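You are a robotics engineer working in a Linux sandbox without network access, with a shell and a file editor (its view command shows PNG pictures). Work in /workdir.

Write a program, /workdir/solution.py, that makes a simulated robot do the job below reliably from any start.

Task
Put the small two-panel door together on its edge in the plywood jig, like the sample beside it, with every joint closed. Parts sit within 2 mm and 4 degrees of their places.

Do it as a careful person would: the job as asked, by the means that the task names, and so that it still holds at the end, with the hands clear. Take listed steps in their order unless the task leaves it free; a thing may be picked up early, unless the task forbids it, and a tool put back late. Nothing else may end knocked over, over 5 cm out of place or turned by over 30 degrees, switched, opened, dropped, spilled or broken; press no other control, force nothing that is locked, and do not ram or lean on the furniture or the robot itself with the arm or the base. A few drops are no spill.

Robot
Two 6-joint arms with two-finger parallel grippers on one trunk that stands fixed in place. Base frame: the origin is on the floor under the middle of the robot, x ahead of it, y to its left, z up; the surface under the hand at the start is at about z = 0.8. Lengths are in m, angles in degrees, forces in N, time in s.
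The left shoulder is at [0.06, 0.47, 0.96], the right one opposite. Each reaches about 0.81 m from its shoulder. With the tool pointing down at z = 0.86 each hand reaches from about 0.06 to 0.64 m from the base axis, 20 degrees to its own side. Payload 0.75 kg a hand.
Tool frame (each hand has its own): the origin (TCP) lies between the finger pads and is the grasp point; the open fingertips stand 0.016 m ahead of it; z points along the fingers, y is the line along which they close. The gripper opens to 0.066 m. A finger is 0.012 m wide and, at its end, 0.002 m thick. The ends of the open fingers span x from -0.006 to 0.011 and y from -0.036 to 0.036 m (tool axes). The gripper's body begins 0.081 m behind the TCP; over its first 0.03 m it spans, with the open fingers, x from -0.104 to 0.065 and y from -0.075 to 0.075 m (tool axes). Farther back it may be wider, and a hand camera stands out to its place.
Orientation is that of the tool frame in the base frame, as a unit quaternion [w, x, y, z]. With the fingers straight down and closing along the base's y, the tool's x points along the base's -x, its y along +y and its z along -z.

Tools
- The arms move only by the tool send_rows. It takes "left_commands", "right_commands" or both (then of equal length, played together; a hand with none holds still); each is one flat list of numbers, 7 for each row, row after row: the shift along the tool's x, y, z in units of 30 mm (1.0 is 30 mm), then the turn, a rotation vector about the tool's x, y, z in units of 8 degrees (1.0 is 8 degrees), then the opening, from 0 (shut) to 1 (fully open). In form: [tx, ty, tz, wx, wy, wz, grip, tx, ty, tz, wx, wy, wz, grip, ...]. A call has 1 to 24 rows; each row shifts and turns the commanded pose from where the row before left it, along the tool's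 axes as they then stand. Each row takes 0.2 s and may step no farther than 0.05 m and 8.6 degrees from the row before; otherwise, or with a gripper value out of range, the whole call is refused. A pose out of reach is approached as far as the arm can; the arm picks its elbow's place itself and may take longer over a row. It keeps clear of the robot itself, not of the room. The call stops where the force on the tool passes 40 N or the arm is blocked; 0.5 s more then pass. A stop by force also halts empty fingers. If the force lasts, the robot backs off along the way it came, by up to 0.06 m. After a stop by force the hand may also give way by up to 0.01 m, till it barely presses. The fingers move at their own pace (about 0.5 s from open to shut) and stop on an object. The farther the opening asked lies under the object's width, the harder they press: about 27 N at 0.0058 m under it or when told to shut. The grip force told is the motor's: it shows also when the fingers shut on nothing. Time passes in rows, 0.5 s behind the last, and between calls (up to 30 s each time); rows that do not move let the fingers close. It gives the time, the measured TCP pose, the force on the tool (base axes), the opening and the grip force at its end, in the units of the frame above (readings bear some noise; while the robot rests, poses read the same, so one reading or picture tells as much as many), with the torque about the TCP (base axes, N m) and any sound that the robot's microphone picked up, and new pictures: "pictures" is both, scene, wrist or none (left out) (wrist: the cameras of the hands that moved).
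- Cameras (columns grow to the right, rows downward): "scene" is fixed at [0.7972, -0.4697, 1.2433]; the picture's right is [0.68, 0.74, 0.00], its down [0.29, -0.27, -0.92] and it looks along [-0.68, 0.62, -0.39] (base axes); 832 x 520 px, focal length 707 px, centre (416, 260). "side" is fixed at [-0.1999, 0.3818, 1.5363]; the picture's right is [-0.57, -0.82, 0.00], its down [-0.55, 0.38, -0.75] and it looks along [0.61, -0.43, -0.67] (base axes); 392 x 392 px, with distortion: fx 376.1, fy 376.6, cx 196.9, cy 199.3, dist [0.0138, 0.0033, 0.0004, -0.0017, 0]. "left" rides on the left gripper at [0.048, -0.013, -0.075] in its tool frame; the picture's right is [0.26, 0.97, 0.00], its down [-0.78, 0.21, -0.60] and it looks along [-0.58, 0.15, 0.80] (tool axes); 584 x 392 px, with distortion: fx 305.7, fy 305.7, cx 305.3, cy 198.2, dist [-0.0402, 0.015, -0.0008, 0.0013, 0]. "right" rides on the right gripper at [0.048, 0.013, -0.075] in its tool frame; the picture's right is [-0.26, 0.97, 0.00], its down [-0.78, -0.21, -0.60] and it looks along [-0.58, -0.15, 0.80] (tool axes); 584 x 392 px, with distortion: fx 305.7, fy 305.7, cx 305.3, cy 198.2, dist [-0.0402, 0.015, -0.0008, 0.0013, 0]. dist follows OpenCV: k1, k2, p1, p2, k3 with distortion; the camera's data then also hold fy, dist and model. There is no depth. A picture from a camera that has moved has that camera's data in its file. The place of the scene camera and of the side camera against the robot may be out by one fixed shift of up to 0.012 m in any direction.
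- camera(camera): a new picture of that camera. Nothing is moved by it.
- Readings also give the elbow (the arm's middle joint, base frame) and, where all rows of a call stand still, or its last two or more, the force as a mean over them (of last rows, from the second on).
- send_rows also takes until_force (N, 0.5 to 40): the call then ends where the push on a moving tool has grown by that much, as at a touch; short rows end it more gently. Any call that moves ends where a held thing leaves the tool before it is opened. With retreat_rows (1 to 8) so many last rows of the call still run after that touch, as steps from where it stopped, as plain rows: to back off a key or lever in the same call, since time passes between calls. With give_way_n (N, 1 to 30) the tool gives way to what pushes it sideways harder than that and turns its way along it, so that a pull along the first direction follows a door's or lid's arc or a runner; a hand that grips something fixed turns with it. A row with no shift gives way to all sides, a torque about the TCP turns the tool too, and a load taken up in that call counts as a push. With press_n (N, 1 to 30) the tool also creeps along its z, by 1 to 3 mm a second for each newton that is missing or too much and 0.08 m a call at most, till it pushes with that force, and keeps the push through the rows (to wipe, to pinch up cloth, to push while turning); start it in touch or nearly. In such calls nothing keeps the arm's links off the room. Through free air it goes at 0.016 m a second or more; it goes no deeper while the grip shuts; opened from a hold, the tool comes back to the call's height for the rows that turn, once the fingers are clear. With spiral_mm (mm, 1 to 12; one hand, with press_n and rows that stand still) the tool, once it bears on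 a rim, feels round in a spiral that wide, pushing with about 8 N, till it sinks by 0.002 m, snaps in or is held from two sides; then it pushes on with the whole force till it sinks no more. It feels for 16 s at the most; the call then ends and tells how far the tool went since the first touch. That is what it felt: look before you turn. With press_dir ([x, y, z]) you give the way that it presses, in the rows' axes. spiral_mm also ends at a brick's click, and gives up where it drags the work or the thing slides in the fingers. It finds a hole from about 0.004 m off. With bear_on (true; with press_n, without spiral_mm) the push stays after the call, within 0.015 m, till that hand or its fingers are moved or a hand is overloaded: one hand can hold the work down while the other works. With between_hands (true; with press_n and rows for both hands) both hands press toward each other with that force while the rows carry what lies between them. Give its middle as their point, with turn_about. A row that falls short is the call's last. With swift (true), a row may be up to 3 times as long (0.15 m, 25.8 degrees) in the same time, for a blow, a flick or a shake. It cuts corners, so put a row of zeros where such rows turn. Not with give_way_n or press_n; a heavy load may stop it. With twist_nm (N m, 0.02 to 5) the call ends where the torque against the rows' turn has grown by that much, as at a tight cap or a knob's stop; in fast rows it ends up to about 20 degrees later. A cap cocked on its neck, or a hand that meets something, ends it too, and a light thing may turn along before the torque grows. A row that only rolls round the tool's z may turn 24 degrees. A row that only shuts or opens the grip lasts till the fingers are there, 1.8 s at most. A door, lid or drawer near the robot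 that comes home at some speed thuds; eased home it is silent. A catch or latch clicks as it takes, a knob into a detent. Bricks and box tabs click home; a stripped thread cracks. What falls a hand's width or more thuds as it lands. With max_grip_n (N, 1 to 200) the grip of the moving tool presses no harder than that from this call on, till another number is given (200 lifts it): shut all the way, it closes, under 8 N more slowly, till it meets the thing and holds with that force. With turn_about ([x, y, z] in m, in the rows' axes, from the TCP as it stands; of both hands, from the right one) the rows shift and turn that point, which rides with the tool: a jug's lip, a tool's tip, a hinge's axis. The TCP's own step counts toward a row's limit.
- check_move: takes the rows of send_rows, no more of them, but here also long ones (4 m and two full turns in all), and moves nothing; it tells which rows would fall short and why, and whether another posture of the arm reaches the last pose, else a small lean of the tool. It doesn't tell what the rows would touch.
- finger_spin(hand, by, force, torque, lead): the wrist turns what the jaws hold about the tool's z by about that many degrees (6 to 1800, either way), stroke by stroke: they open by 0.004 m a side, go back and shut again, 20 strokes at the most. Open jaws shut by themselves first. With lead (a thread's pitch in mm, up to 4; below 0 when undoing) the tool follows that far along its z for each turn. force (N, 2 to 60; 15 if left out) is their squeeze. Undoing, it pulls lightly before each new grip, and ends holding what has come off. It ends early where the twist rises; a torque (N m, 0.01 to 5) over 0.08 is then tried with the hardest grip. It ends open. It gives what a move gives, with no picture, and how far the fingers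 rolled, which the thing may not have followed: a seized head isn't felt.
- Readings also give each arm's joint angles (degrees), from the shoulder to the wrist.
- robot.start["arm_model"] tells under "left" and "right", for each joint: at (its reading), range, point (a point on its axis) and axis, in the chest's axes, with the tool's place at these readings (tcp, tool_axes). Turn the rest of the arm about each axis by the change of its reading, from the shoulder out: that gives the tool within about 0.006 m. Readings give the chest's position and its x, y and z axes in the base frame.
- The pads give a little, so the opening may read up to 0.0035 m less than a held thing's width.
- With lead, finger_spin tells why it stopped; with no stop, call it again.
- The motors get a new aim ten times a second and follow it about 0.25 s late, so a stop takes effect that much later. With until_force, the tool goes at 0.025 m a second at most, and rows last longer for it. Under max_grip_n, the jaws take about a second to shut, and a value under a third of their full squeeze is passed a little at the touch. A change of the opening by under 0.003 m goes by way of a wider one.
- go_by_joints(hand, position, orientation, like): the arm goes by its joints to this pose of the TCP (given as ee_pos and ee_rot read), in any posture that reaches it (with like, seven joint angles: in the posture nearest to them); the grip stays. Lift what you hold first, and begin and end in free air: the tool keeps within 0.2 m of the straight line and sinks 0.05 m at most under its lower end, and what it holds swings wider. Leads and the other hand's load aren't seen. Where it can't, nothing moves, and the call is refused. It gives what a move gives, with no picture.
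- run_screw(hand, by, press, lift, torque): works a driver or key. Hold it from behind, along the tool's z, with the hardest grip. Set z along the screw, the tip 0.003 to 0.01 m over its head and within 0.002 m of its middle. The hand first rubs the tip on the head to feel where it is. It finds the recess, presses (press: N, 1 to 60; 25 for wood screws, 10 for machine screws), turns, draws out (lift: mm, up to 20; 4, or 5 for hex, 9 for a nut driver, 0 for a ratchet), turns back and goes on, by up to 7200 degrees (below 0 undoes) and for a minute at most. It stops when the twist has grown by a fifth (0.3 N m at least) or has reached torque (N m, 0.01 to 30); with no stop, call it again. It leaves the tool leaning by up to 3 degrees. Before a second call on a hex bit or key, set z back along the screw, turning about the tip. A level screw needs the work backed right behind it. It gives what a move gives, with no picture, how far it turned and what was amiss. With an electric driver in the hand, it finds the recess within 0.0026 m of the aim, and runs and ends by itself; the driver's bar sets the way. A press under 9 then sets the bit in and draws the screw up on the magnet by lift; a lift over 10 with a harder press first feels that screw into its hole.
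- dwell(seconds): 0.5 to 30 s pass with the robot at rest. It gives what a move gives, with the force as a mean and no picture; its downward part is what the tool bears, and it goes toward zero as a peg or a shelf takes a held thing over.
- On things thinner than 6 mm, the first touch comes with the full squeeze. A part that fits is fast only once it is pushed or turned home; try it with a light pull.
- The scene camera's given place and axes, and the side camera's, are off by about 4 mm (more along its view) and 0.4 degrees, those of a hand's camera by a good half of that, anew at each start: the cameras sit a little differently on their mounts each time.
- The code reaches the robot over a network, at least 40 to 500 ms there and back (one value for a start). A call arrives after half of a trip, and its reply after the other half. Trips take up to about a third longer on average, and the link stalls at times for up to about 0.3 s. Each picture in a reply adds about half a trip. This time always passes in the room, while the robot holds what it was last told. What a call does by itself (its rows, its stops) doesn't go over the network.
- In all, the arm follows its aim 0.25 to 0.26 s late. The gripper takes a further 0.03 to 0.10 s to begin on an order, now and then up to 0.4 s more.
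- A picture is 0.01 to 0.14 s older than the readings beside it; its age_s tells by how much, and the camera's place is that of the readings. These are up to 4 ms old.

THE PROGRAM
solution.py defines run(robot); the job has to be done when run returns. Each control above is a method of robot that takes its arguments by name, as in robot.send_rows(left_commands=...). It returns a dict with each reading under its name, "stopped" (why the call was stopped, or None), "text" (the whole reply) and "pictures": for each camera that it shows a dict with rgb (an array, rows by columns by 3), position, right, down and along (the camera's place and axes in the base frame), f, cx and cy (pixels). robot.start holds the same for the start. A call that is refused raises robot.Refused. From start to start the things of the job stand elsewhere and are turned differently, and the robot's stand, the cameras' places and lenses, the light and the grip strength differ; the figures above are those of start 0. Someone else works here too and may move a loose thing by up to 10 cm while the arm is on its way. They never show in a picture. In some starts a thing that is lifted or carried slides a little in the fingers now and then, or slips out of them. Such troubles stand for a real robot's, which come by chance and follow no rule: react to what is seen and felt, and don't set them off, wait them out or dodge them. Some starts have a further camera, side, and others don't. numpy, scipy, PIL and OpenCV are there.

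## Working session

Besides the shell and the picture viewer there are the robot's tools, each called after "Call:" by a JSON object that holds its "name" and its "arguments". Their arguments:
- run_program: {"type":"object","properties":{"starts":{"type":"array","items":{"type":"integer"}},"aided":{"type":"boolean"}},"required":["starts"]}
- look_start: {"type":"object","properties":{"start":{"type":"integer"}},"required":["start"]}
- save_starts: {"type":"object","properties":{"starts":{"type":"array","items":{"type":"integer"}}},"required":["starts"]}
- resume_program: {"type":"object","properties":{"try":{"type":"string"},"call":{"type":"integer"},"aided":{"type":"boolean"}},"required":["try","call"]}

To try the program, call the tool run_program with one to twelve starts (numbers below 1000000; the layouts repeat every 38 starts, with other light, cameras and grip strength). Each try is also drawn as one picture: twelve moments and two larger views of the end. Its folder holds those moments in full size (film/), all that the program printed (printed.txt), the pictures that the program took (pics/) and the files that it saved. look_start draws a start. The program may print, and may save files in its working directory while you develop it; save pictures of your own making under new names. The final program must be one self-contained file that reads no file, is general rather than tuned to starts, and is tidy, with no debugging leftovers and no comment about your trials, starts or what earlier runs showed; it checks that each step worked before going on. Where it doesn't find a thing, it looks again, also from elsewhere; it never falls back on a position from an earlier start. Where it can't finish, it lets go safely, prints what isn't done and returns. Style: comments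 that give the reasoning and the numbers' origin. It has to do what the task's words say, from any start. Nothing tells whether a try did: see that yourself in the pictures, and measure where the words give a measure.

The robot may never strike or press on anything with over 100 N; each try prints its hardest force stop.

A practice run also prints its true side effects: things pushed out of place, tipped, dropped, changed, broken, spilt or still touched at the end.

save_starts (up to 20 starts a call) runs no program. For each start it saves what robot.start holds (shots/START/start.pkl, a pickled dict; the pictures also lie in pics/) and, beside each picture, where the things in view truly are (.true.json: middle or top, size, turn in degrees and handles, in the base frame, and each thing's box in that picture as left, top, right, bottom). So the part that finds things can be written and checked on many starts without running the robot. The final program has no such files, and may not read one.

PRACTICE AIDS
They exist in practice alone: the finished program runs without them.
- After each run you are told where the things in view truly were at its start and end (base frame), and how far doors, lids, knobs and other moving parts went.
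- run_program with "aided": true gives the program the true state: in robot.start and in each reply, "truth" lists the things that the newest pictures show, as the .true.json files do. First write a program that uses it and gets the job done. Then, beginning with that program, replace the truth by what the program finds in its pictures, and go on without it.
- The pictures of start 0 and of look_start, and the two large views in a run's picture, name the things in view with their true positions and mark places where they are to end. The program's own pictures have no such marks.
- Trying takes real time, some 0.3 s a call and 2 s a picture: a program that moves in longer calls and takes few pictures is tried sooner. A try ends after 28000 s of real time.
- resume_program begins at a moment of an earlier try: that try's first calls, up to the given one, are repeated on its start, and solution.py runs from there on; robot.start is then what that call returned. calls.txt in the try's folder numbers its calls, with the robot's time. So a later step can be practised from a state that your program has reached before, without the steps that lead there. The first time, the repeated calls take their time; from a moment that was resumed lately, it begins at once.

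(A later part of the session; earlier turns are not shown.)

```bash
cd /workdir; cat src/p1_geometry.py src/p2_body.py src/p3_belief.py
```

```text
import collections
import contextlib
import functools
import itertools

import cv2
import numpy as np
from scipy.spatial.transform import Rotation

MM = 0.001
DEG = np.pi / 180
BENCH = 0.8
EX, EY, EZ = np.eye(3)


class Setback(Exception):
    """A step did not work out; the job looks at things afresh and tries again."""


# --------------------------------------------------------------------------------------
# Poses (4 x 4 matrices; most helpers also take stacks of them)
# --------------------------------------------------------------------------------------

def unit(v):
    return v / np.maximum(np.linalg.norm(v, axis=-1, keepdims=True), 1e-12)


def skew(v):
    return np.cross(np.eye(3), np.asarray(v, float)[..., None, :])


def rot(vector):
    angle = np.linalg.norm(vector, axis=-1)[..., None, None]
    k = skew(unit(np.asarray(vector, float)))
    return np.eye(3) + np.sin(angle) * k + (1 - np.cos(angle)) * (k @ k)


def pose(R=np.eye(3), p=(0, 0, 0)):
    T = np.zeros(np.broadcast_shapes(np.shape(R)[:-2], np.shape(p)[:-1]) + (4, 4))
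    T[..., :3, :3], T[..., :3, 3], T[..., 3, 3] = R, p, 1
    return T


def inverse(T):
    back = np.swapaxes(T[..., :3, :3], -1, -2)
    return pose(back, -(back @ T[..., :3, 3:])[..., 0])


def apply(T, points):
    return points @ np.swapaxes(T[..., :3, :3], -1, -2) + T[..., None, :3, 3]


def moved(T, shift):
    return pose(T[..., :3, :3], T[..., :3, 3] + shift)


def backed(T, length):
    return moved(T, -length * T[..., :3, 2])


def nudge(T, step):
    """Shifts T by step[:3] and turns it about its own origin by step[3:]."""
    return pose(rot(step[..., 3:]) @ T[..., :3, :3], T[..., :3, 3] + step[..., :3])


def step_to(T, goal):
    """The step that nudges T onto goal."""
    turn = Rotation.from_matrix(goal[:3, :3] @ T[:3, :3].T).as_rotvec()
    return np.r_[goal[:3, 3] - T[:3, 3], turn]


def lever(arm):
    """How a point at `arm` from a frame's origin shifts with that frame's step (3 x 6)."""
    return np.concatenate([np.broadcast_to(np.eye(3), np.shape(arm) + (3,)), -skew(arm)], -1)


def spread(mm, degrees):
    return np.r_[np.ones(3) * mm * MM, np.ones(3) * degrees * DEG]


def box(x, y, z):
    """Low and high corner in metres from three sizes (centred) or ranges in millimetres."""
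    return np.array([(-v / 2, v / 2) if np.isscalar(v) else v for v in (x, y, z)], float).T * MM


def skin(boxes, pitch):
    """Points on the faces of boxes, at most `pitch` apart."""
    points = []
    for low, high in boxes:
        axes = [np.linspace(a, b, int(np.ceil((b - a) / pitch)) + 1) for a, b in zip(low, high)]
        grid = np.stack(np.meshgrid(*axes), -1).reshape(-1, 3)
        points.append(grid[((grid == low) | (grid == high)).any(1)])
    return np.concatenate(points)


def distance(points, solids, cap=50 * MM):
    """Signed distance of points to the nearest of solids (pairs of boxes and pose), up to cap."""
    flat = np.float32(points).reshape(-1, 3).T.copy()
    nearest = np.full(flat.shape[1], cap, np.float32)
    for boxes, T in solids:
        low, high = boxes[:, 0].min(0), boxes[:, 1].max(0)
        middle, reach = T[:3, :3] @ (high + low) / 2 + T[:3, 3], np.abs(T[:3, :3]) @ (high - low) / 2
        k = np.flatnonzero((np.abs(flat - np.float32(middle)[:, None])
                            < np.float32(reach + cap)[:, None]).all(0))
        local = np.float32(T[:3, :3].T) @ (flat[:, k] - np.float32(T[:3, 3:]))
        for low, high in np.float32(boxes) if len(k) else ():
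            out = np.maximum(low[:, None] - local, local - high[:, None])
            gap = np.sqrt((np.maximum(out, 0) ** 2).sum(0)) + np.minimum(out.max(0), 0)
            nearest[k] = np.minimum(nearest[k], gap)
    return nearest.reshape(np.shape(points)[:-1])


def grown(solids, margin):
    return [(boxes + [[-margin], [margin]], T) for boxes, T in solids]


def cast(eye, rays, solids):
    """For rays eye + t * ray: the t at which each first meets a solid, and which one."""
    depth, which = np.full(len(rays), np.inf), np.full(len(rays), -1)

    def entry(origin, slope, low, high):
        a, b = (low - origin)[:, None] * slope, (high - origin)[:, None] * slope
        near, far = np.minimum(a, b).max(0), np.maximum(a, b).min(0)
        return np.where((near < far) & (near > 0), near, np.inf)

    for n, (boxes, T) in enumerate(solids):
        origin, slope = (eye - T[:3, 3]) @ T[:3, :3], 1 / (T[:3, :3].T @ rays.T + 1e-12)
        low, high = boxes[:, 0].min(0), boxes[:, 1].max(0)
        within = ((low < origin) & (origin < high)).all()
        k = np.flatnonzero(within | (entry(origin, slope, low, high) < depth))
        if len(k):
            t = np.min([entry(origin, slope[:, k], *b) for b in boxes], 0)
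            nearer = t < depth[k]
            depth[k[nearer]], which[k[nearer]] = t[nearer], n
    return depth, which


def in_sight(eye, X, solids):
    return (cast(eye, X.reshape(-1, 3) - eye, solids)[0] > 1).reshape(X.shape[:-1])


# --------------------------------------------------------------------------------------
# The shapes of the parts and fixtures
# --------------------------------------------------------------------------------------

class Shape:
    """Boxes minus holes, with sample points every 1.5 mm along all outer edges.

    Rounded edges show `ease` mm inside the sharp ones.
    """

    def __init__(self, wood, solids, holes=(), ease=0.0):
        self.wood, self.ease, self.bulk = wood, ease * MM, np.array(solids)
        # The share of its edges that a true fit finds at the least; those of walnut are faint.
        self.least = 0.55 if wood == "walnut" else 0.7
        self.half = np.abs(self.bulk).max((0, 1))
        self.skin = skin(solids, 12 * MM)
        self.corners = skin(solids, 1.0)
        self.core = skin(self.bulk + [[2 * MM], [-2 * MM]], 30 * MM)
        cuts = [np.unique(np.round([b[:, k] for b in [*solids, *holes]], 7)) for k in range(3)]
        cells = np.stack(np.meshgrid(*[(c[1:] + c[:-1]) / 2 for c in cuts], indexing="ij"), -1)
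        full = np.zeros(cells.shape[:3], bool)
        for group, value in ((solids, True), (holes, False)):
            for low, high in group:
                full[((cells > low) & (cells < high)).all(-1)] = value
        self.boxes = np.array(list(self._merge(cuts, full)))
        rows = np.array(list(self._edges(cuts, full)))
        points, self.along, self.face_a, self.face_b = np.split(rows[:, :12], 4, 1)
        self.points = points - self.ease * (self.face_a + self.face_b)
        self.edge, self.rank = rows[:, 12:14].T.astype(int)
        self.to_corner = rows[:, 14]
        # A few points on every edge, for trying many poses at once.
        count = np.bincount(self.edge)[self.edge]
        few = (self.rank % 16 == 8) | ((self.rank == 0) & (count >= 8) & (count <= 18))
        self.frame = self.points[few], self.along[few], (self.face_a[few], self.face_b[few])

    @staticmethod
    def _merge(cuts, full):
        """Covers the full cells with few boxes, each grown as far as it goes."""
        todo = full.copy()
        while todo.any():
            low = np.argwhere(todo)[0]
            high = low + 1
            for k, (end, way) in itertools.product(range(3), ((high, 1), (low, -1))):
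                while low[k] >= 0 and high[k] <= full.shape[k] \
                        and full[tuple(map(slice, low, high))].all():
                    end[k] += way
                end[k] -= way
            todo[tuple(map(slice, low, high))] = False
            yield [[cuts[k][end[k]] for k in range(3)] for end in (low, high)]

    @staticmethod
    def _edges(cuts, full):
        """An outer edge runs where just one of the four cells round a grid line is full."""
        axes, padded, number = np.eye(3), np.pad(full, 1), 0
        for k, a, b in ((0, 1, 2), (1, 2, 0), (2, 0, 1)):
            for i, j, c in itertools.product(range(len(cuts[a])), range(len(cuts[b])), range(4)):
                four = padded.transpose(a, b, k)[i:i + 2, j:j + 2].reshape(4, -1)
                ends = np.flatnonzero(np.diff(np.int8(four[c] & (four.sum(0) == 1))))
                for start, stop in cuts[k][ends].reshape(-1, 2):
                    count, number = int((stop - start) / (1.5 * MM)), number + 1
                    for n in range(count):
                        s = (stop - start) * (n + 0.5) / count
                        point = axes[a] * cuts[a][i] + axes[b] * cuts[b][j] + axes[k] * (start + s)
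                        yield [*point, *axes[k], *axes[a] * (1 - 2 * (c // 2)),
                               *axes[b] * (1 - 2 * (c % 2)), number, n - count // 2,
                               min(s, stop - start - s)]


# Sizes in mm, measured from the hand cameras' pictures to about 0.2 mm. Every part's axes
# are those it has in the door: x along the stiles, y through the door, z up. The grooves
# are 6.4 wide for tenons and panel tongues of about 5.3, which leaves half a millimetre a side.
GROOVE = 6.4
STILE = Shape("maple", [box(260, 18, 35)],
              [box(244.4, GROOVE, (9.3, 17.5))]
              + [box(x, GROOVE, (-2.5, 17.5)) for x in ((-122.2, -102.8), 18.6, (102.8, 122.2))])
END_RAIL = Shape("maple", [box(35, 18, 100), box(18.4, 5.2, 138)],
                 [box((9.2, 17.5), GROOVE, 100)], ease=0.35)
CROSS_RAIL = Shape("maple", [box(34, 18, 100), box(17.6, 5.2, 138)],
                   [box(x, GROOVE, 100) for x in ((8.8, 17), (-17, -8.8))], ease=0.35)
PANEL = Shape("walnut", [box(93, 5.3, 115), box(68.5, 13, 90.5)], ease=0.3)
JIG = Shape("ply", [box(296, 67.4, (0, 27.6))], [box(261.6, 20, (12, 27.6))], ease=0.15)
PANEL_RACK = Shape("ply", [box(125, 100, (0, 35.8))],
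                   [box(96.3, y, (4, 35.8)) for y in ((-35.2, -20.8), (20.8, 35.2))], ease=0.15)
RAIL_RACK = Shape("ply", [box(170, 60, (0, 23.8))],
                  [box((x - 3.8, x + 3.8), 21, (4, 23.8)) for x in (-58, 0, 58)], ease=0.15)
SAMPLE = Shape("maple", [box(260, 18, (12, 182))],
               [box(x, y, (47, 147)) for x in ((-95, -17), (17, 95)) for y in ((-9, -3), (3, 9))],
               ease=0.1)
# Until it is seen where their grooves are, parts are fitted without them.
STILE_BLANK = Shape("maple", STILE.bulk)
RAIL_BLANK = Shape("maple", (END_RAIL.bulk + CROSS_RAIL.bulk) / 2, ease=0.35)

# The turns that leave a cube, and those that leave a part, looking the same.
CUBE = Rotation.create_group("O").as_matrix()
HALF_TURNS = pose(rot(np.pi * np.eye(4, 3, -1)))
SYMMETRIES = {STILE: HALF_TURNS[[0, 3]], END_RAIL: HALF_TURNS[:2], CROSS_RAIL: HALF_TURNS, PANEL: HALF_TURNS}


def trace(*words):
    pass


# --------------------------------------------------------------------------------------
# The arm's kinematics and outline
# --------------------------------------------------------------------------------------

# From robot.start["arm_model"]: upper arm (with its crank), forearm, wrist centre to TCP.
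# Both arms are described with the right one's joint signs, from the shoulder.
UPPER, CRANK, FOREARM, HAND = 0.30585, 11.227 * DEG, 0.3, 0.2
TOOL_AT_ZERO = rot(90 * DEG * EY)
# Joint ranges less a margin; the elbow stays bent and the wrist off its singular straight.
JOINT_RANGE = np.array([[-165, -90, 26, -165, 14, -168], [165, 66, 168, 165, 121, 168]]) * DEG


def links(q):
    """Elbow, wrist centre, tool pose and joint axes for joint angles q (..., 6)."""
    def turn(axis, angle):
        return rot(angle[..., None] * axis)

    waist = turn(EZ, q[..., 0])
    elbow = (waist @ turn(EY, q[..., 1] + CRANK))[..., 2] * UPPER
    forearm = waist @ turn(EY, q[..., 1] + q[..., 2] - 90 * DEG)
    wrist = elbow + forearm[..., 0] * FOREARM
    hand = forearm @ turn(EX, q[..., 3]) @ turn(EY, q[..., 4])
    tool = pose(hand @ turn(EX, q[..., 5]) @ TOOL_AT_ZERO, wrist + hand[..., 0] * HAND)
    axes = [waist[..., 2], waist[..., 1], waist[..., 1], forearm[..., 0], hand[..., 1], hand[..., 0]]
    return elbow, wrist, tool, axes


def forward(q):
    return links(q)[2]


def jacobian(q):
    elbow, wrist, tool, axes = links(q)
    arms = tool[:3, 3] - np.array([0 * elbow, 0 * elbow, elbow, wrist, wrist, wrist])
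    return np.c_[np.cross(axes, arms), axes].T


def joints_for(T):
    """Joint angles for tool poses; beyond its reach the arm comes out straight."""
    wrist = T[..., :3, 3] - T[..., :3, 2] * HAND
    waist, out = np.arctan2(wrist[..., 1], wrist[..., 0]), np.hypot(wrist[..., 0], wrist[..., 1])
    cosine = ((wrist * wrist).sum(-1) - UPPER ** 2 - FOREARM ** 2) / (2 * UPPER * FOREARM)
    bend = np.arccos(np.clip(cosine, -1, 1))
    lean = np.arctan2(out, wrist[..., 2]) \
        - np.arctan2(FOREARM * np.sin(bend), UPPER + FOREARM * np.cos(bend))
    forearm = rot(waist[..., None] * EZ) @ rot((lean + bend - 90 * DEG)[..., None] * EY)
    M = np.swapaxes(forearm, -1, -2) @ T[..., :3, :3] @ TOOL_AT_ZERO.T
    return np.stack([waist, lean - CRANK, bend + CRANK, np.arctan2(M[..., 1, 0], -M[..., 2, 0]),
                     np.arccos(np.clip(M[..., 0, 0], -1, 1)),
                     np.arctan2(M[..., 0, 1], M[..., 0, 2])], -1)


def leeway(q):
    """How far the joint nearest to the end of its range is from it."""
    return np.minimum(q - JOINT_RANGE[0], JOINT_RANGE[1] - q).min(-1)


OPEN = 66 * MM
TIP = 16 * MM
# The gripper's outline in tool axes (mm), from the task's figures and side-on pictures of it.
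# A finger's cross-sections: z, x from and to, and y from and to beyond half the opening.
FINGER = np.array([[16, -3, 8, 0, 2.5], [11, -5, 10, 0.4, 4.5], [5, -7, 12, 0.9, 7],
                   [-3, -10, 15, 1.5, 10], [-13, -14, 18, 2.3, 14], [-27, -20, 24, 3.4, 20],
                   [-44, -28, 30, 4.8, 26], [-58, -24, 24, 6, 27], [-75, -21, 21, 6, 27]]) * MM
# The fingers' rail, the motor, the housing on -x, the hand camera on +x and the wrist.
HOUSING = np.array([box((-37, 21), 152, (-98, -74)), box((-39, 20), 64, (-145, -98)),
                    box((-113, -39), 54, (-138, -92)), box((21, 65), 50, (-94, -70)),
                    box(60, 60, (-200, -145))])
HOUSING_SKIN = skin(HOUSING, 26 * MM)
LINK_RADIUS = 42 * MM


def finger_points(gap):
    return np.array([(x, side * (gap / 2 + y), z) for z, x0, x1, y0, y1 in FINGER
                     for x in (x0, (x0 + x1) / 2, x1) for y in (y0, y1) for side in (1, -1)])


def gripper_points(gap):
    return np.r_[finger_points(gap), HOUSING_SKIN]


def gripper_boxes(gap):
    boxes = list(HOUSING)
    for (a, b), side in itertools.product(zip(FINGER, FINGER[1:]), (1, -1)):
        _, x0, x1, y0, y1 = (a + b) / 2
        inner, outer = side * (gap / 2 + y0), side * (gap / 2 + y1)
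        boxes.append([[x0, min(inner, outer), b[0]], [x1, max(inner, outer), a[0]]])
    return np.array(boxes)


# --------------------------------------------------------------------------------------
# What is known: one Kalman filter over the poses of arms, cameras and things
# --------------------------------------------------------------------------------------

class Belief:
    """Frames, and the joint covariance P of their errors (six entries each)."""
< truncated lines 340-388 >
...int `at`, riding with this frame, and turn it."""
        J = np.zeros((6, len(self.belief.P))) if self.parent is None else self.parent.jacobian(at)
        axes = np.eye(3) if self.parent is None else self.parent.T[:3, :3]
        carry = np.r_[lever(at - self.T[:3, 3]), np.eye(6)[3:]]
        J[:, self.span] = carry @ np.kron(np.eye(2), axes) @ self.own_jacobian()
        return J

    def attach(self, parent):
        """From now on the frame rides with `parent`, or with None it stays where it is."""
        T, P = self.T, self.belief.P
        J, origin = self.jacobian(T[:3, 3]), np.eye(4)
        if parent is not None:
            J, origin = J - parent.jacobian(T[:3, 3]), parent.T
        change = np.eye(len(P))
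        change[self.span] = np.kron(np.eye(2), origin[:3, :3].T) @ J
        self.belief.P = change @ P @ change.T
        self.local, self.parent = inverse(origin) @ T, parent


class Joints(Frame):
    """The tool's pose at the joint readings q; its six errors are the joints' zero offsets."""

    offsets = q = np.zeros(6)

    def correct(self, step):
        self.offsets = self.offsets + step
        self.local = forward(self.q + self.offsets)

    def own_jacobian(self):
        return jacobian(self.q + self.offsets)


class Thing(Frame):
    """A fixture or a part. A `snug` part stands in a slot.

    By the odds of its `grooves` a part is taken to be of a `kind`. That is also the `shape`
    that is fitted to pictures once it is certain; until then its `blank` is.
    """

    def __init__(self, belief, name, shape, T, sigma):
        super().__init__(belief, T, sigma)
        self.name, self.shape, self.kind, self.blank = name, shape, shape, shape
        self.snug, self.grooves = False, np.zeros(2)

    @property
    def solid(self):
        return self.shape.boxes, self.T


# --------------------------------------------------------------------------------------
# Pictures, and the fit of known shapes to their edges
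# --------------------------------------------------------------------------------------

BINS = 12


def camera_pose(picture):
    u, _, v = np.linalg.svd(np.array([picture[k] for k in ("right", "down", "along")], float).T)
    return pose(u @ v, picture["position"])


class View:
    """One picture with its edges, its wood colours and where the robot hides the view."""

    def __init__(self, picture, camera, robot_solids):
        self.camera = camera
        self.focal = np.array([picture["f"], picture.get("fy", picture["f"])])
        self.centre = np.array([picture["cx"], picture["cy"]]) - 0.5
        self.dist = np.array(picture.get("dist", np.zeros(5)), float)
        rgb = cv2.GaussianBlur(np.float32(picture["rgb"]), (0, 0), 0.7)
        self.size = np.array(rgb.shape[1::-1])
        self.image = rgb @ np.float32([[1 / 3, 1, -0.5], [1 / 3, 0, 1], [1 / 3, -1, -0.5]])

        # Warmth is log(red / blue) over that of the pale bench: about 0.45 on plywood and
        # 0.6 to 1.3 on maple, whatever the brightness. The casts differ by up to 0.15.
        self.light = rgb.max(-1)
        warmth = np.log((rgb[..., 0] + 2) / (rgb[..., 2] + 2))
        pale = (self.light > 100) & (warmth < 0.25)
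        tint, self.bench_light = [np.median(v[pale]) if pale.sum() > 2000 else usual
                                  for v, usual in ((warmth, 0.07), (self.light, 170))]
        self.warmth = warmth - tint

        # The robot is black; so is its table, hence only black within its outline counts.
        black = np.uint8((self.light < 100) & (self.light - rgb.min(-1) < 8 + 0.25 * self.light))
        black = cv2.dilate(cv2.morphologyEx(black, cv2.MORPH_OPEN, np.ones((3, 3))), np.ones((9, 9)))
        grid = np.stack(np.meshgrid(*[np.arange(4, n + 4, 8) for n in self.size]), -1)
        outline = cast(self.T[:3, 3], self.rays(grid), robot_solids)[1] >= 0
        outline = cv2.dilate(np.uint8(outline.reshape(grid.shape[:2])), np.ones((5, 5)))
        self.hidden = black * np.kron(outline, np.ones((8, 8)))[:len(rgb), :self.size[0]] > 0
        self.hidden = np.pad(self.hidden[4:-4, 4:-4], 4, constant_values=True)

    @property
    def T(self):
        return self.camera.T

    def to_edge(self):
        """For each of BINS directions, how many eighths of a pixel off such an edge runs."""
        level = cv2.GaussianBlur(self.image[..., 0], (0, 0), 1.5)[..., None] + 25
        gx, gy = (cv2.Sobel(self.image, cv2.CV_32F, *k, scale=250) / level for k in ((1, 0), (0, 1)))
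        a, b, c = (gx * gx).sum(-1), (gy * gy).sum(-1), (gx * gy).sum(-1)
        angle, size = np.arctan2(2 * c, a - b) / 2, np.sqrt((a + b) / 2 + np.hypot((a - b) / 2, c))
        edges = cv2.Canny(np.int16(size * np.cos(angle)), np.int16(size * np.sin(angle)), 50, 100,
                          L2gradient=True) * ~self.hidden > 0
        return np.stack([cv2.convertScaleAbs(np.minimum(32, cv2.distanceTransform(
            np.uint8(~edges | (np.cos(2 * (angle - k * np.pi / BINS)) < np.cos(30 * DEG))),
            cv2.DIST_L2, 3)), alpha=8) for k in range(BINS)])

    def colour_odds(self, wood):
        """For each pixel, the log odds that it shows this wood. Maple is warmer than plywood."""
        if wood == "maple":
            odds = (self.warmth - 0.62) * 8
        else:
            odds = np.minimum((self.warmth - 0.2) * 8, (0.6 * self.bench_light - self.light) / 15)
        return cv2.dilate(np.clip(odds, -2, 0.5), np.ones((3, 3)))

    def nearness(self, u, bins, blur):
        """Whether the places u can be seen, and from 0 to 1 how near to such edges they are."""
        seen, index = self.pixel(u)
        return seen, np.exp(-0.5 * (np.arange(256) / (8 * blur)) ** 2)[self.to_edge[(bins, *index)]]

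    def project(self, X):
        T = self.T
        local = T[:3, :3].T @ X.reshape(-1, 3).T - (T[:3, 3] @ T[:3, :3])[:, None]
        x, y = np.clip(local[:2] / np.maximum(local[2], MM), -1.6, 1.6)
        (k1, k2, p1, p2), r = self.dist[:4], x * x + y * y
        scale = 1 + (k1 + k2 * r) * r + 2 * p2 * x + 2 * p1 * y
        return np.stack([(x * scale + p2 * r) * self.focal[0] + self.centre[0],
                         (y * scale + p1 * r) * self.focal[1] + self.centre[1]], -1).reshape(X.shape[:-1] + (2,))

    def slope(self, X):
        """How the pixels of the points X change with them (2 x 3 each)."""
        steps = self.project(X[..., None, :] + np.eye(4, 3) * 1e-6)
        return np.swapaxes(steps[..., :3, :] - steps[..., 3:, :], -1, -2) / 1e-6

    def rays(self, pixels):
        x = cv2.undistortPoints(((pixels - self.centre) / self.focal).reshape(-1, 1, 2),
                                np.eye(3), self.dist)[:, 0]
        return np.c_[x, np.ones(len(x))] @ self.T[:3, :3].T

    def pixel(self, u):
        """Whether the places u can be seen, and their index into the picture."""
        index = tuple(np.clip(u[..., k] + 0.5, 0, self.size[k] - 1).astype(int) for k in (1, 0))
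        return ~self.hidden[index], index

    def sees(self, X, solids):
        """Which of the points X are in the picture and hidden by neither solids nor robot."""
        eye = self.T[:3, 3]
        return self.pixel(self.project(X))[0] & ((X - eye) @ self.T[:3, 2] > 0.03) & in_sight(eye, X, solids)

    def outline(self, shape, T, solids, pitch, whole=False):
        """Points about `pitch` pixels apart on the shape's edges that no solid hides.

        Gives their numbers, places, pixels and the edges' normals in the picture.
        """
        camera, R = self.T, T[:3, :3]
        eye, X = camera[:3, 3], apply(T, shape.points)
        facing = unit((eye - X) @ R)
        k = np.flatnonzero((np.maximum((shape.face_a * facing).sum(1), (shape.face_b * facing).sum(1)) > 0.02)
                           & ((X - eye) @ camera[:3, 2] > 0.03))
        u = self.project(X[k])
        along = self.project(X[k] + shape.along[k] @ R.T * MM) - u
        scale = np.linalg.norm(along, axis=1) + 1e-9
        keep = (shape.rank[k] % np.maximum(1, np.round(pitch / (1.5 * scale))) == 0) \
            & (shape.to_corner[k] / MM * scale > 2) & (whole | ((u > -30) & (u < self.size + 30)).all(1))
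        k, u, along = k[keep], u[keep], along[keep]
        proud = X[k] + (shape.face_a + shape.face_b)[k] @ R.T * (shape.ease + 0.2 * MM)
        keep = cast(eye, proud - eye, solids)[0] > 1
        return k[keep], X[k[keep]], u[keep], unit(along[keep])[:, ::-1] * [1, -1]

    def edges_near(self, u, normal, window):
        """Along each normal, the offset of the likeliest edge and its contrast."""
        s = np.arange(-window - 2, window + 2.1, 0.5)
        line = u[:, None] + s[:, None] * normal[:, None]
        profile = sum(cv2.remap(self.image, np.float32(line + (normal[:, ::-1] * [a, -a])[:, None]),
                                None, cv2.INTER_LINEAR, borderMode=cv2.BORDER_REPLICATE)
                      for a in (-1.2, 0, 1.2)) / 3
        change = np.linalg.norm(profile[:, 3:] - profile[:, :-3], axis=-1) / 1.5
        a, b, c, s = change[:, :-2], change[:, 1:-1], change[:, 2:], s[1:-4] + 0.75
        contrast = b / ((profile[:, 4:-1, 0] + profile[:, 1:-4, 0]) / 2 + 25)
        contrast *= (b >= a) & (b > c) & (contrast > 0.025)
        best = np.arange(len(u)), (np.minimum(contrast, 0.12) * np.exp(-0.85 * (s / window) ** 2)).argmax(1)
        return s[best[1]] + 0.25 * ((a - c) / np.minimum(a - 2 * b + c, -1e-6))[best], contrast[best]


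def direction_bin(normal):
    return np.round(np.arctan2(normal[..., 1], normal[..., 0]) / np.pi * BINS).astype(int) % BINS


def against(view, thing):
    """How the belief's entries move the thing against the view's camera (6 x entries)."""
    at = thing.T[:3, 3]
    return thing.jacobian(at) - view.camera.jacobian(at)


def search(frame, pairs, solids, rng):
    """Tries poses all over the frame's uncertainty; gives the correction that fits best.

    A cross-entropy search on the distance to like-running edges. It is left out where
    the outlines are known to a pixel or so, which `fit` takes in by itself.
    """
    P = frame.belief.P
    G = frame.jacobian(frame.T[:3, 3])
    modes = np.linalg.solve(np.linalg.cholesky(G @ P @ G.T + 1e-12 * np.eye(6)), G @ P).T
    groups = []
    for view, thing in pairs:
        k, X, u, normal = view.outline(thing.shape, thing.T, solids, 5)
        # A long edge counts little more than a short one, which alone fixes the way along it.
        edge = thing.shape.edge[k]
        keep = rng.random(len(k)) < 1.3 / np.sqrt(np.bincount(edge)[edge])
        X, u, normal = X[keep], u[keep], normal[keep]
        J = view.slope(X) @ lever(X - thing.T[:3, 3]) @ (against(view, thing) @ modes)
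        groups.append((view, u, direction_bin(normal), J))
    shifts = np.concatenate([np.linalg.norm(group[3], axis=(1, 2)) for group in groups])
    if len(shifts) < 15 or np.percentile(shifts, 80) < 1.5:
        return np.zeros(len(P))
    every = len(shifts) // 400 + 1
    tries = rng.normal(size=(1500, 6))
    for blur in np.geomspace(np.clip(np.median(shifts) / 2, 2, 6), 1.2, 9):
        score = -0.5 * (tries ** 2).sum(1)
        for view, u, bins, J in groups:
            seen, near = view.nearness(u[::every] + np.tensordot(tries, J[::every], (1, 2)), bins[::every], blur)
            score += np.where(seen, near, 0.35).sum(1)
        best = tries[np.argsort(-score)[:40]]
        scatter = rng.multivariate_normal(np.zeros(6), 0.4 * np.cov(best.T) + 1e-5 * np.eye(6), 480)
        tries = np.r_[best, np.tile(best, (12, 1)) + scatter]
    return modes @ best[0]


def measure(view, thing, solids, window):
    """Edge offsets in pixels, their weights, and how they change with the thing's step."""
    k, X, u, normal = view.outline(thing.shape, thing.T, solids, 5)
    edge, apart = thing.shape.edge[k], u[:, None] - u
    # Two edges that nearly coincide in the picture blur into one, and tell nothing.
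    twin = (np.abs((apart * normal[:, None]).sum(-1)) < 3) & ((apart ** 2).sum(-1) < 30) \
        & (np.abs(normal @ normal.T) > 0.9) & (edge[:, None] != edge)
    keep, eye = view.pixel(u)[0], view.T[:3, 3]
    if keep.any() and thing.shape.wood == "walnut":
        # Inner edges of dark wood are too faint to blur its outline, and too round from nearby.
        outer = np.any([cast(eye, view.rays(u + beside), [thing.solid])[1] < 0 for beside in (normal, -normal)], 0)
        twin &= outer | ~outer[:, None]
        keep &= np.linalg.norm(X - eye, axis=1) > np.where(outer, 0.07, 0.12)
    keep &= ~twin.any(1)
    if not keep.any():
        return None
    X, normal, edge = X[keep], normal[keep], edge[keep]
    offset, contrast = view.edges_near(u[keep], normal, window)
    # A point is good to 0.3 px, but those of one edge share another 0.2 px; edges that lie
    # on the bench are smeared by their shadow.
    length = np.bincount(edge)[edge]
    weight = np.minimum(contrast / 0.08, 1) / (0.09 + 0.04 * length)
    weight[X[:, 2] < BENCH + 2 * MM] *= 0.1
    slope = (normal[:, None] @ view.slope(X) @ lever(X - thing.T[:3, 3]))[:, 0]
    return offset, weight, slope, length ** -0.5


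def fit(belief, pairs, solids, start):
    """Updates the belief from the edges of (view, thing) pairs, beginning at `start`.

    An iterated filter step with robust weights. `solids` gives the present occluders.
    Returns the share of edge points that were found, and how many there were to find.
    """
    x, P = start, belief.P
    belief.correct(x)
    for window in (4, 3, 2):
        occluders = solids()
        seen = [(view, thing, *edges) for view, thing in pairs
                if (edges := measure(view, thing, occluders, window))]
        if not seen:
            belief.correct(-x)
            return 0.0, 0
        G = np.concatenate([against(view, thing) for view, thing, *_ in seen])
        # The shapes are not exact, so no picture tells more than this.
        S = G @ P @ G.T + np.diag(np.tile(spread(0.1, 0.05), len(seen)) ** 2)
        y = now = (G @ x).reshape(-1, 6)
        for cut in np.linspace(window, window / 2, 5):
            A, b = np.zeros_like(S), np.zeros(len(S))
            for n, (_, _, offset, weight, g, _) in enumerate(seen):
                miss = offset - g @ (y[n] - now[n])
                gw = g.T * weight * np.maximum(1 - (miss / cut) ** 2, 0) ** 2
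                block = slice(6 * n, 6 * n + 6)
                A[block, block], b[block] = gw @ g, gw @ (offset + g @ now[n])
            gain = np.linalg.inv(np.eye(len(S)) + A @ S)
            y = (S @ gain @ b).reshape(-1, 6)
        x, before = P @ G.T @ gain @ b, x
        belief.correct(x - before)
    P = P - P @ G.T @ gain @ A @ G @ P
    belief.P = (P + P.T) / 2
    found = np.concatenate([(weight > 0) & (np.abs(offset - g @ (y[n] - now[n])) < 0.9)
                            for n, (_, _, offset, weight, g, _) in enumerate(seen)])
    return np.average(found, weights=np.concatenate([entry[-1] for entry in seen])), len(found)
```

```bash
cd /workdir; sed -n 1,62p src/p3_belief.py; cat src/p4_arm.py src/p5_cell.py
```

```text
# --------------------------------------------------------------------------------------
# What is known: one Kalman filter over the poses of arms, cameras and things
# --------------------------------------------------------------------------------------

class Belief:
    """Frames, and the joint covariance P of their errors (six entries each)."""

    def __init__(self):
        self.frames, self.P = [], np.zeros((0, 0))

    def correct(self, x):
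        for frame, step in zip(self.frames, x.reshape(-1, 6)):
            frame.correct(step)

    def save(self):
        return self.P.copy(), [dict(vars(frame)) for frame in self.frames]

    def restore(self, saved):
        self.P = saved[0].copy()
        for frame, state in zip(self.frames, saved[1]):
            vars(frame).update(state)


class Frame:
    """An uncertain pose, given in its parent's axes."""

    def __init__(self, belief, local, sigma, parent=None):
        self.belief, self.span = belief, slice(len(belief.P), len(belief.P) + 6)
        belief.frames.append(self)
        belief.P = np.pad(belief.P, (0, 6))
        self.put(local, sigma, parent)

    @property
    def T(self):
        return self.local if self.parent is None else self.parent.T @ self.local

    def put(self, local, sigma, parent=None):
        self.local, self.parent = local, parent
        self.fade(0, sigma)

    def fade(self, keep, sigma):
        """Keeps that share of the frame's error, and adds new ones (six sizes, or a mode a row)."""
        P, modes = self.belief.P, np.diag(sigma) if np.ndim(sigma) == 1 else sigma
        P[self.span] *= keep
        P[:, self.span] *= keep
        P[self.span, self.span] += modes.T @ modes

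    def correct(self, step):
        self.local = nudge(self.local, step)

    def own_jacobian(self):
        return np.eye(6)

    def jacobian(self, at):
        """How the belief's entries shift the point `at`, riding with this frame, and turn it."""
        J = np.zeros((6, len(self.belief.P))) if self.parent is None else self.parent.jacobian(at)
        axes = np.eye(3) if self.parent is None else self.parent.T[:3, :3]
        carry = np.r_[lever(at - self.T[:3, 3]), np.eye(6)[3:]]
        J[:, self.span] = carry @ np.kron(np.eye(2), axes) @ self.own_jacobian()
        return J


# --------------------------------------------------------------------------------------
# One arm: where it truly is, and how to get it to a pose in spite of its friction
# --------------------------------------------------------------------------------------

# Fitted to how far the readings trail their commands: each joint's sag in degrees per metre
# of lever of upper arm, forearm and hand, and its friction with no load on it.
SAG = np.array([[0, 0, 0], [2.8, 1.7, 0.7], [0, 1.1, 0.3], [0, 0, 1.2], [0, 0, 1.1], [0, 0, 0]]) * DEG
FRICTION = np.array([0.22, 0.26, 0.21, 0.17, 0.15, 0.16]) * DEG


def sag(q):
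    elbow, wrist, tool, axes = links(q)
    return (np.cross(SAG @ [elbow, wrist - elbow, tool[:3, 3] - wrist], -EZ) * axes).sum(1)


def rows_between(a, b):
    """Joint angles from a to b in rows of at most 48 mm and 8.4 degrees."""
    step = (step_to(forward(a), forward(b)) / spread(48, 8.4)).reshape(2, 3)
    if np.linalg.norm(step, axis=1).max() < 1:
        return [b]
    return rows_between(a, (a + b) / 2) + rows_between((a + b) / 2, b)


class Arm:
    """The readings miss the true pose by offsets of the base, the joints and the camera's mount.

    The filter learns those from the pictures. What then remains (about 0.25 mm and 0.07
    degrees) is the `tool` frame's own error, which is drawn anew as the arm moves on.
    """

    def __init__(self, robot, belief, side):
        self.robot, self.side, start = robot, side, robot.start
        self.signs = np.array([1, 1, 1, 1, 1, 1] if side == "right" else [-1, 1, 1, -1, 1, -1])
        self.nominal = pose(p=np.add(start["chest position"], start["arm_model"][side]["point"][1]))
        self.base = Frame(belief, self.nominal, np.r_[10 * MM, 6 * MM, 6 * MM, np.full(3, 0.6 * DEG)])
        self.joints = Joints(belief, np.eye(4), np.array([1, 1, 1, 2.5, 2.5, 2]) * DEG, self.base)
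        self.tool = Frame(belief, np.eye(4), spread(0, 0), self.joints)
        self.read(start)
        mount = inverse(self.nominal @ forward(self.q)) @ camera_pose(start["pictures"][side])
        self.camera = Frame(belief, mount, spread(4, 0.3), self.tool)
        self.opening = self.opened = self.width = OPEN
        self.load = self.mate = None
        # The commanded pose's error, each joint's bias, and factors on its sag and friction.
        self.trim = np.zeros(24)
        self.doubt = np.diag(np.r_[np.zeros(6), np.full(6, 0.1 * DEG), np.full(12, 0.25)] ** 2)
        self.guess_aim(spread(3, 0.4))

    @property
    def q(self):
        return self.joints.q

    @property
    def T(self):
        return self.tool.T

    def read(self, reply):
        """The joint readings come in steps of 0.1 degrees; the pose reading refines them."""
        q = np.delete(reply[self.side + "_joint angles"], 2) * self.signs * DEG
        turn = Rotation.from_quat(np.roll(reply[self.side + "_ee_rot"], -1)).as_matrix()
        miss = step_to(self.nominal @ forward(q), pose(turn, reply[self.side + "_ee_pos"]))
        J = jacobian(q)
        q = q + J.T @ np.linalg.solve(J @ J.T + np.diag(spread(0.12, 0.08) / (0.035 * DEG)) ** 2, miss)
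        self.gap = reply[self.side + "_finger_gap"]
        if (q != self.q).any():
            keep = 0.85 * np.exp(-np.abs(q - self.q).max() / (30 * DEG))
            self.tool.fade(keep, spread(0.25, 0.07) * np.sqrt(1 - keep ** 2))
            self.tool.local = nudge(np.eye(4), keep * step_to(np.eye(4), self.tool.local))
            self.joints.q = q
            self.joints.correct(0)

    def pose_at(self, q):
        return self.base.T @ forward(q + self.joints.offsets)

    def reading_for(self, T):
        """The joint readings at which the tool truly is at T."""
        return joints_for(inverse(self.base.T) @ T @ inverse(self.tool.local)) - self.joints.offsets

    def solids(self, q=None):
        """The gripper, and the upper arm and forearm as square bars."""
        q = self.q if q is None else q
        solids = [(gripper_boxes(self.gap), self.pose_at(q))]
        elbow, wrist, _, axes = links(q + self.joints.offsets)
        for a, b in ((0 * elbow, elbow), (elbow, wrist)):
            along, r = unit(b - a), LINK_RADIUS
            bar = np.array([[[-r, -r, -r], [np.linalg.norm(b - a) + r, r, r]]])
            solids.append((bar, self.base.T @ pose(np.c_[along, axes[1], np.cross(along, axes[1])], a)))
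        return solids

    def points(self):
        """The outline of the gripper and of what it holds, in tool axes."""
        if self.load is None:
            return gripper_points(min(self.opened, self.opening))
        return np.r_[gripper_points(self.gap), apply(self.load.local, self.load.shape.skin)]

    def clearance(self, Q, points, obstacles):
        """For joint readings Q: how far the forearm and these points of the tool keep off."""
        elbow, wrist, tool, _ = links(Q + self.joints.offsets)
        limb = elbow[..., None, :] + np.linspace(0, 1, 8)[:, None] * (wrist - elbow)[..., None, :]
        return np.minimum(distance(apply(self.base.T @ tool, points), obstacles).min(-1),
                          distance(apply(self.base.T, limb), obstacles, 0.1).min(-1) - LINK_RADIUS)

    def guess_aim(self, sigma):
        """Rows start from the commanded pose, which no reading gives; so it is learnt too."""
        self.aim, self.anchor = self.q - 0.7 * sag(self.q), forward(self.q)[:3, 3]
        self.trim[:6] = self.doubt[:6] = self.doubt[:, :6] = 0
        self.doubt[:6, :6] = np.diag(sigma ** 2)

    def command(self, q, way=0):
        """The command that brings the joints to q going that way, and how `trim` enters it."""
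        load = sag(q)
        drag = way * (FRICTION + 0.55 * np.abs(load))
        rigid = np.linalg.solve(jacobian(q), np.r_[lever(forward(q)[:3, 3] - self.anchor), np.eye(6)[3:]])
        terms = np.c_[rigid, np.eye(6), np.diag(load), np.diag(drag)]
        return q - load + drag + terms @ self.trim, terms

    def send(self, aims, pictures=None):
        """Commands these joint angles. Fingers that are to open wider do so only at the end."""
        path = np.array([row for a, b in zip([self.aim, *aims], aims) for row in rows_between(a, b)])
        openings = np.full(len(path), min(self.opened, self.opening), float)
        openings[-3:] = self.opening
        for k in np.array_split(np.arange(len(path)), (len(path) + 23) // 24):
            T = forward(np.array([self.aim, *path[k]]))
            steps = inverse(T[:-1]) @ T[1:]
            rows = np.c_[steps[:, :3, 3] / (30 * MM),
                         Rotation.from_matrix(steps[:, :3, :3]).as_rotvec() / (8 * DEG),
                         np.clip(openings[k] / OPEN, 0, 1)]
            options = {"pictures": pictures} if pictures and k[-1] == len(path) - 1 else {}
            try:
                reply = self.robot.send_rows(**{self.side + "_commands": rows.ravel().tolist()}, **options)
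            except self.robot.Refused as refusal:
                raise Setback(f"a move of the {self.side} arm was refused ({refusal})") from refusal
            self.read(reply)
            self.mate.read(reply)
            self.aim, self.opened = path[k[-1]], openings[k[-1]]
            if reply["stopped"] or "out of reach" in reply["text"]:
                self.guess_aim(spread(8, 1.5))
                raise Setback(f"the {self.side} arm was stopped ({reply['stopped'] or 'out of reach'})")
        return reply

    def set_fingers(self, opening):
        """Works the fingers, with the arm's command eased to where the arm is."""
        self.opening = opening
        for _ in range(3):
            self.send([self.command(self.q)[0]] * 3)
            if opening == 0 or abs(self.gap - opening) < 3 * MM:
                return
        raise Setback(f"the fingers of the {self.side} hand are hindered")

    def follow(self, path, pace=30 * MM, free=True, pictures=None):
        """Takes the joints along a path of readings, each command as far ahead as they trail.

        In free air, what the joints miss at the end goes into `trim`. The commands then
        end in the middle of the friction, where the arm stays put instead of creeping.
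        """
        path = np.array([self.q, *path])
        fine = np.concatenate([path[:1]] + [np.linspace(a, b, 21)[1:] for a, b in zip(path, path[1:])])
        T = forward(fine)
        steps = [np.linalg.norm(np.diff(T[:, :3, 3], axis=0), axis=1) / pace,
                 np.linalg.norm(np.diff(T[:, :3, :3], axis=0), axis=(1, 2)) / (2 ** 0.5 * 8 * DEG),
                 np.abs(np.diff(fine, axis=0)).max(1) / (10 * DEG)]
        length = np.r_[0, np.cumsum(np.max(steps, 0) + 1e-9)]
        # Rows grow from and shrink to nothing over three rows, so that nothing overshoots.
        count = int(length[-1] + min(2.9, 1 + 2 * length[-1]))
        sizes = np.minimum(3, np.minimum(np.arange(count) + 1, count - np.arange(count)))
        marks = np.cumsum(sizes) / sizes.sum() * length[-1]
        aims, last, way = [], path[0], np.zeros(6)
        for q in np.transpose([np.interp(marks, length, joint) for joint in fine.T]):
            # A joint that breaks free slips by 0.15 degrees or more, so less isn't asked for.
            going = np.abs(q - last) > 0.1 * DEG
            way, last = np.where(going, np.sign(q - last), way), np.where(going, q, last)
            aim, terms = self.command(q, way)
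            aims.append(aim)
        if not free:
            return self.send(aims + [aim], pictures)
        reply = self.send(aims + [aim, aim, self.command(q)[0]], pictures)
        moved_far = np.abs(q - path[0]) > 0.5 * DEG
        self.doubt[6:12, 6:12] += np.diag((0.04 * DEG * moved_far) ** 2)
        noise = np.diag(np.where(moved_far, 0.15 * DEG, np.where(way, 0.3 * DEG, 1)) ** 2)
        gain = self.doubt @ terms.T @ np.linalg.inv(terms @ self.doubt @ terms.T + noise)
        self.trim = self.trim + gain @ np.clip(q - self.q, -2 * DEG, 2 * DEG)
        self.doubt = self.doubt - gain @ terms @ self.doubt
        return reply

    def slide(self, *poses, pace=12 * MM, **options):
        """Goes through these poses along straight lines."""
        shares = np.linspace(0, 1, 7)[1:, None]
        Q = self.reading_for(np.concatenate([nudge(a, shares * step_to(a, b))
                                             for a, b in zip((self.T, *poses), poses)]))
        if leeway(Q).min() < -6 * DEG or np.abs(np.diff([self.q, *Q], axis=0)).max() > 25 * DEG:
            raise Setback(f"the {self.side} arm cannot go straight there")
        return self.follow(Q, pace, **options)


# --------------------------------------------------------------------------------------
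# The work cell: looking at things and moving among them
# --------------------------------------------------------------------------------------

# In the base frame (mm): the bench top, and the robot's own table, pole and arm bases.
ROOM = np.array([box(3000, 3000, (700, 800)), box((-500, 168), 1500, (700, 834)),
                 box((-200, 0), 140, (700, 2000)),
                 box((-60, 165), (-570, -370), (700, 990)), box((-60, 165), (370, 570), (700, 990))])
BENCH_EDGE = 0.2
PARKED = np.array([-10, -25, 95, 0, 100, 0]) * DEG


class Cell:
    def __init__(self, robot):
        self.robot, self.belief, self.rng = robot, Belief(), np.random.default_rng(0)
        self.left, self.right = self.arms = [Arm(robot, self.belief, side) for side in ("left", "right")]
        self.left.mate, self.right.mate = self.right, self.left
        self.scene = Frame(self.belief, camera_pose(robot.start["pictures"]["scene"]), spread(8, 0.5))
        self.cameras = {"scene": self.scene, **{arm.side: arm.camera for arm in self.arms}}
        self.fixtures, self.parts, self.lost, self.furniture = [], [], [], [(ROOM, np.eye(4))]
        self.spare = itertools.cycle([Frame(self.belief, np.eye(4), spread(0, 0)) for _ in range(20)])

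    def keep(self, camera):
        """A frame that stays where the camera is now."""
        frame = next(self.spare)
        frame.put(np.eye(4), spread(0, 0), camera)
        frame.attach(None)
        return frame

    def lose(self, part):
        self.parts.remove(part)
        self.lost.append(part)
        part.put(np.eye(4), spread(0, 0))
        part.shape = part.kind = part.blank
        part.snug, part.grooves = False, np.zeros(2)

    def solids(self, *left_out):
        return [thing.solid for thing in self.fixtures + self.parts if thing not in left_out]

    def obstacles(self, *left_out):
        things = [thing for thing in self.fixtures + self.parts if thing not in left_out]
        return self.furniture + [(thing.shape.bulk, thing.T) for thing in things]

    def view(self, name, picture):
        robot = grown([solid for arm in self.arms for solid in arm.solids()], 3 * MM)
        return View(picture, self.cameras[name], robot)

    def snapshot(self, name):
        return self.view(name, self.robot.camera(camera=name)["pictures"][name])

    def match(self, frame, pairs, least):
        """Fits the pairs, searching over the frame's pose. Keeps a fit that finds enough edges."""
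        saved = self.belief.save()
        share, count = fit(self.belief, pairs, self.solids, search(frame, pairs, self.solids(), self.rng))
        if share < least or count < 20:
            self.belief.restore(saved)
        return share * (count >= 20)

    def track(self, part, views, modes, or_colour=False):
        """Finds a part again that may have moved by these modes, or by several times as much.

        With `or_colour`, a part whose edges are unclear is taken to be there if its colour is.
        """
        dark = part.shape.wood == "walnut"
        # A wider search has to do clearly better, and a panel seen edge-on is no ground for it.
        lead, enough = (0.08, 0.92) if dark else (0.03, 0.83)
        facing = max(abs(unit(view.T[:3, 3] - part.T[:3, 3]) @ part.T[:3, 1]) for view in views)
        saved, best, shares = self.belief.save(), (part.shape.least - lead, None), []
        for size in (1,) if dark and facing < 0.45 else (1, 3, 6):
            part.fade(1, modes * size)
            shares.append(self.match(part, [(view, part) for view in views], 0))
            if shares[-1] > best[0] + lead:
                best = shares[-1], self.belief.save()
            self.belief.restore(saved)
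            if best[0] > enough:
                break
        self.belief.restore(best[1] or saved)
        trace("track", part, shares, best[1] is not None, self.coloured(part, views))
        if best[1] or not or_colour:
            return best[1] is not None
        part.fade(1, modes)
        # Maple has clear edges; where under half of them show, the colour is another part's.
        return (dark or not 0 < shares[0] < 0.5) and self.coloured(part, views) > 0.85

    def coloured(self, part, views):
        """The share of the part's place that has its wood's colour; all if little is in sight."""
        X = apply(part.T, part.shape.core)
        odds = np.concatenate([view.colour_odds(part.shape.wood)[view.pixel(view.project(X))[1]]
                               [view.sees(X, self.solids(part))] for view in views])
        return np.mean(odds > -0.7) if len(odds) > 8 else 1.0

    def still_there(self, part, views):
        """Checks on a part that no hand holds. In a slot it can hardly do more than lean."""
        if not part.snug:
            return self.track(part, views, spread(1, 1))
        along = part.T[:3, 0] * 0.6 * DEG
        lean = np.r_[np.cross(along, (part.T[2, 3] - BENCH) * EZ), along]
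        return self.track(part, views, np.r_[np.diag(spread(0.3, 0.2)), [lean]], or_colour=True)

    def views(self, reply, least=0.65):
        """The reply's pictures, with the hands' cameras placed by the fixtures in them."""
        views = [self.view(name, reply["pictures"][name]) for name in self.cameras if name in reply["pictures"]]
        for view in views:
            if view.camera is not self.scene:
                self.match(view.camera, [(view, thing) for thing in self.fixtures], least)
        return views

    def look(self, *arms, pictures="both"):
        """Pictures come with a row of standing still, and so with readings of the same moment."""
        still = {arm.side + "_commands": [0] * 6 + [min(1, arm.opened / OPEN)] for arm in arms}
        reply = self.robot.send_rows(**still, pictures=pictures)
        for arm in self.arms:
            arm.read(reply)
        return self.views(reply)

    def route(self, arm, goal, margin):
        """A clear way to the joint readings `goal`, by random trees grown from both its ends."""
        obstacles = self.obstacles(arm.load) + arm.mate.solids()
        points, ends, rng = arm.points(), np.array([arm.q, goal]), self.rng
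        at_ends = arm.clearance(ends, points, obstacles)

        def over_bench(Q):
            return (arm.pose_at(Q) @ arm.load.local)[:, 0, 3] - BENCH_EDGE

        def clear(a, b):
            Q = np.linspace(a, b, int(np.abs(b - a).sum() / (4 * DEG)) + 2)
            # Near its ends the way may be as tight as they are.
            growth = np.abs(Q[:, None] - ends).max(-1) * 0.1 * strict ** 2
            needed = np.minimum(margin * strict, (at_ends - MM + growth).min(1))
            if arm.load and over_bench(Q).min() < min(40 * MM, *over_bench(ends) - 5 * MM):
                return False
            return all((arm.clearance(Q[k], points, obstacles) > needed[k]).all()
                       for k in (slice(2, None, 5), slice(None)))

        trees = [[[end]] for end in ends]
        for n, strict in enumerate(np.linspace(1, 0.4, 900)):
            tree, way = trees[n % 2], trees[n % 2][rng.integers(len(trees[n % 2]))]
            # Steps lead mostly up or back from the work: of the tool as it is, or of the joints.
            T, size = arm.pose_at(way[-1]), rng.random() * (n > 0)
            if rng.random() < 0.6:
                q = arm.reading_for(backed(moved(T, size * rng.normal((0, 0, 0.1), 0.04)), size * rng.uniform(0, 0.08)))
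            else:
                q = way[-1] + size * rng.normal([0, -25, 5, 0, 5, 0], [12, 15, 20, 25, 20, 25]) * DEG
            if n and (leeway(q) < 0 or not clear(way[-1], q)):
                continue
            tree.append(way + [q] if n else way)
            other = min(trees[1 - n % 2], key=lambda way: np.abs(way[-1] - q).sum() * rng.uniform(1, 2))
            if clear(tree[-1][-1], other[-1]):
                path = (tree[-1] + other[::-1])[::1 - 2 * (n % 2)]
                for k in range(len(path) - 2, 0, -1):
                    if clear(path[k - 1], path[k + 1]):
                        del path[k]
                return path[1:]
        return None

    def travel(self, arm, goal, margin=25 * MM, pictures=None):
        path = self.route(arm, goal, margin)
        if path is None:
            raise Setback(f"the {arm.side} arm has no clear way")
        return arm.follow(path, pictures=pictures)

    def park(self, arm):
        if np.abs(arm.q - PARKED * arm.signs).max() > 5 * DEG:
            arm.opening = 0 if arm.load else OPEN
            self.travel(arm, PARKED * arm.signs)

    def viewpoints(self, arm, target, near, far, margin):
        """Clear, reachable joint readings at which the hand's camera has the target in sight."""
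        toward = unit(self.rng.normal(size=(8000, 3)))
        toward[:, 2] = -np.abs(toward[:, 2])
        right = unit(np.cross(toward, self.rng.normal(size=toward.shape)))
        # The fingers hide the lower half of the picture, so the target goes above its middle.
        R = np.stack([right, np.cross(toward, right), toward], -1) @ rot(-11 * DEG * EX)
        eye = target - toward * self.rng.uniform(near, far, (len(R), 1))
        Q = arm.reading_for(pose(R, eye) @ inverse(arm.camera.local))
        Q = Q[(leeway(Q) > 3 * DEG) & (np.abs(Q[:, 3]) < 100 * DEG)][:500]
        return Q[arm.clearance(Q, gripper_points(OPEN), self.obstacles() + arm.mate.solids()) > margin]
```

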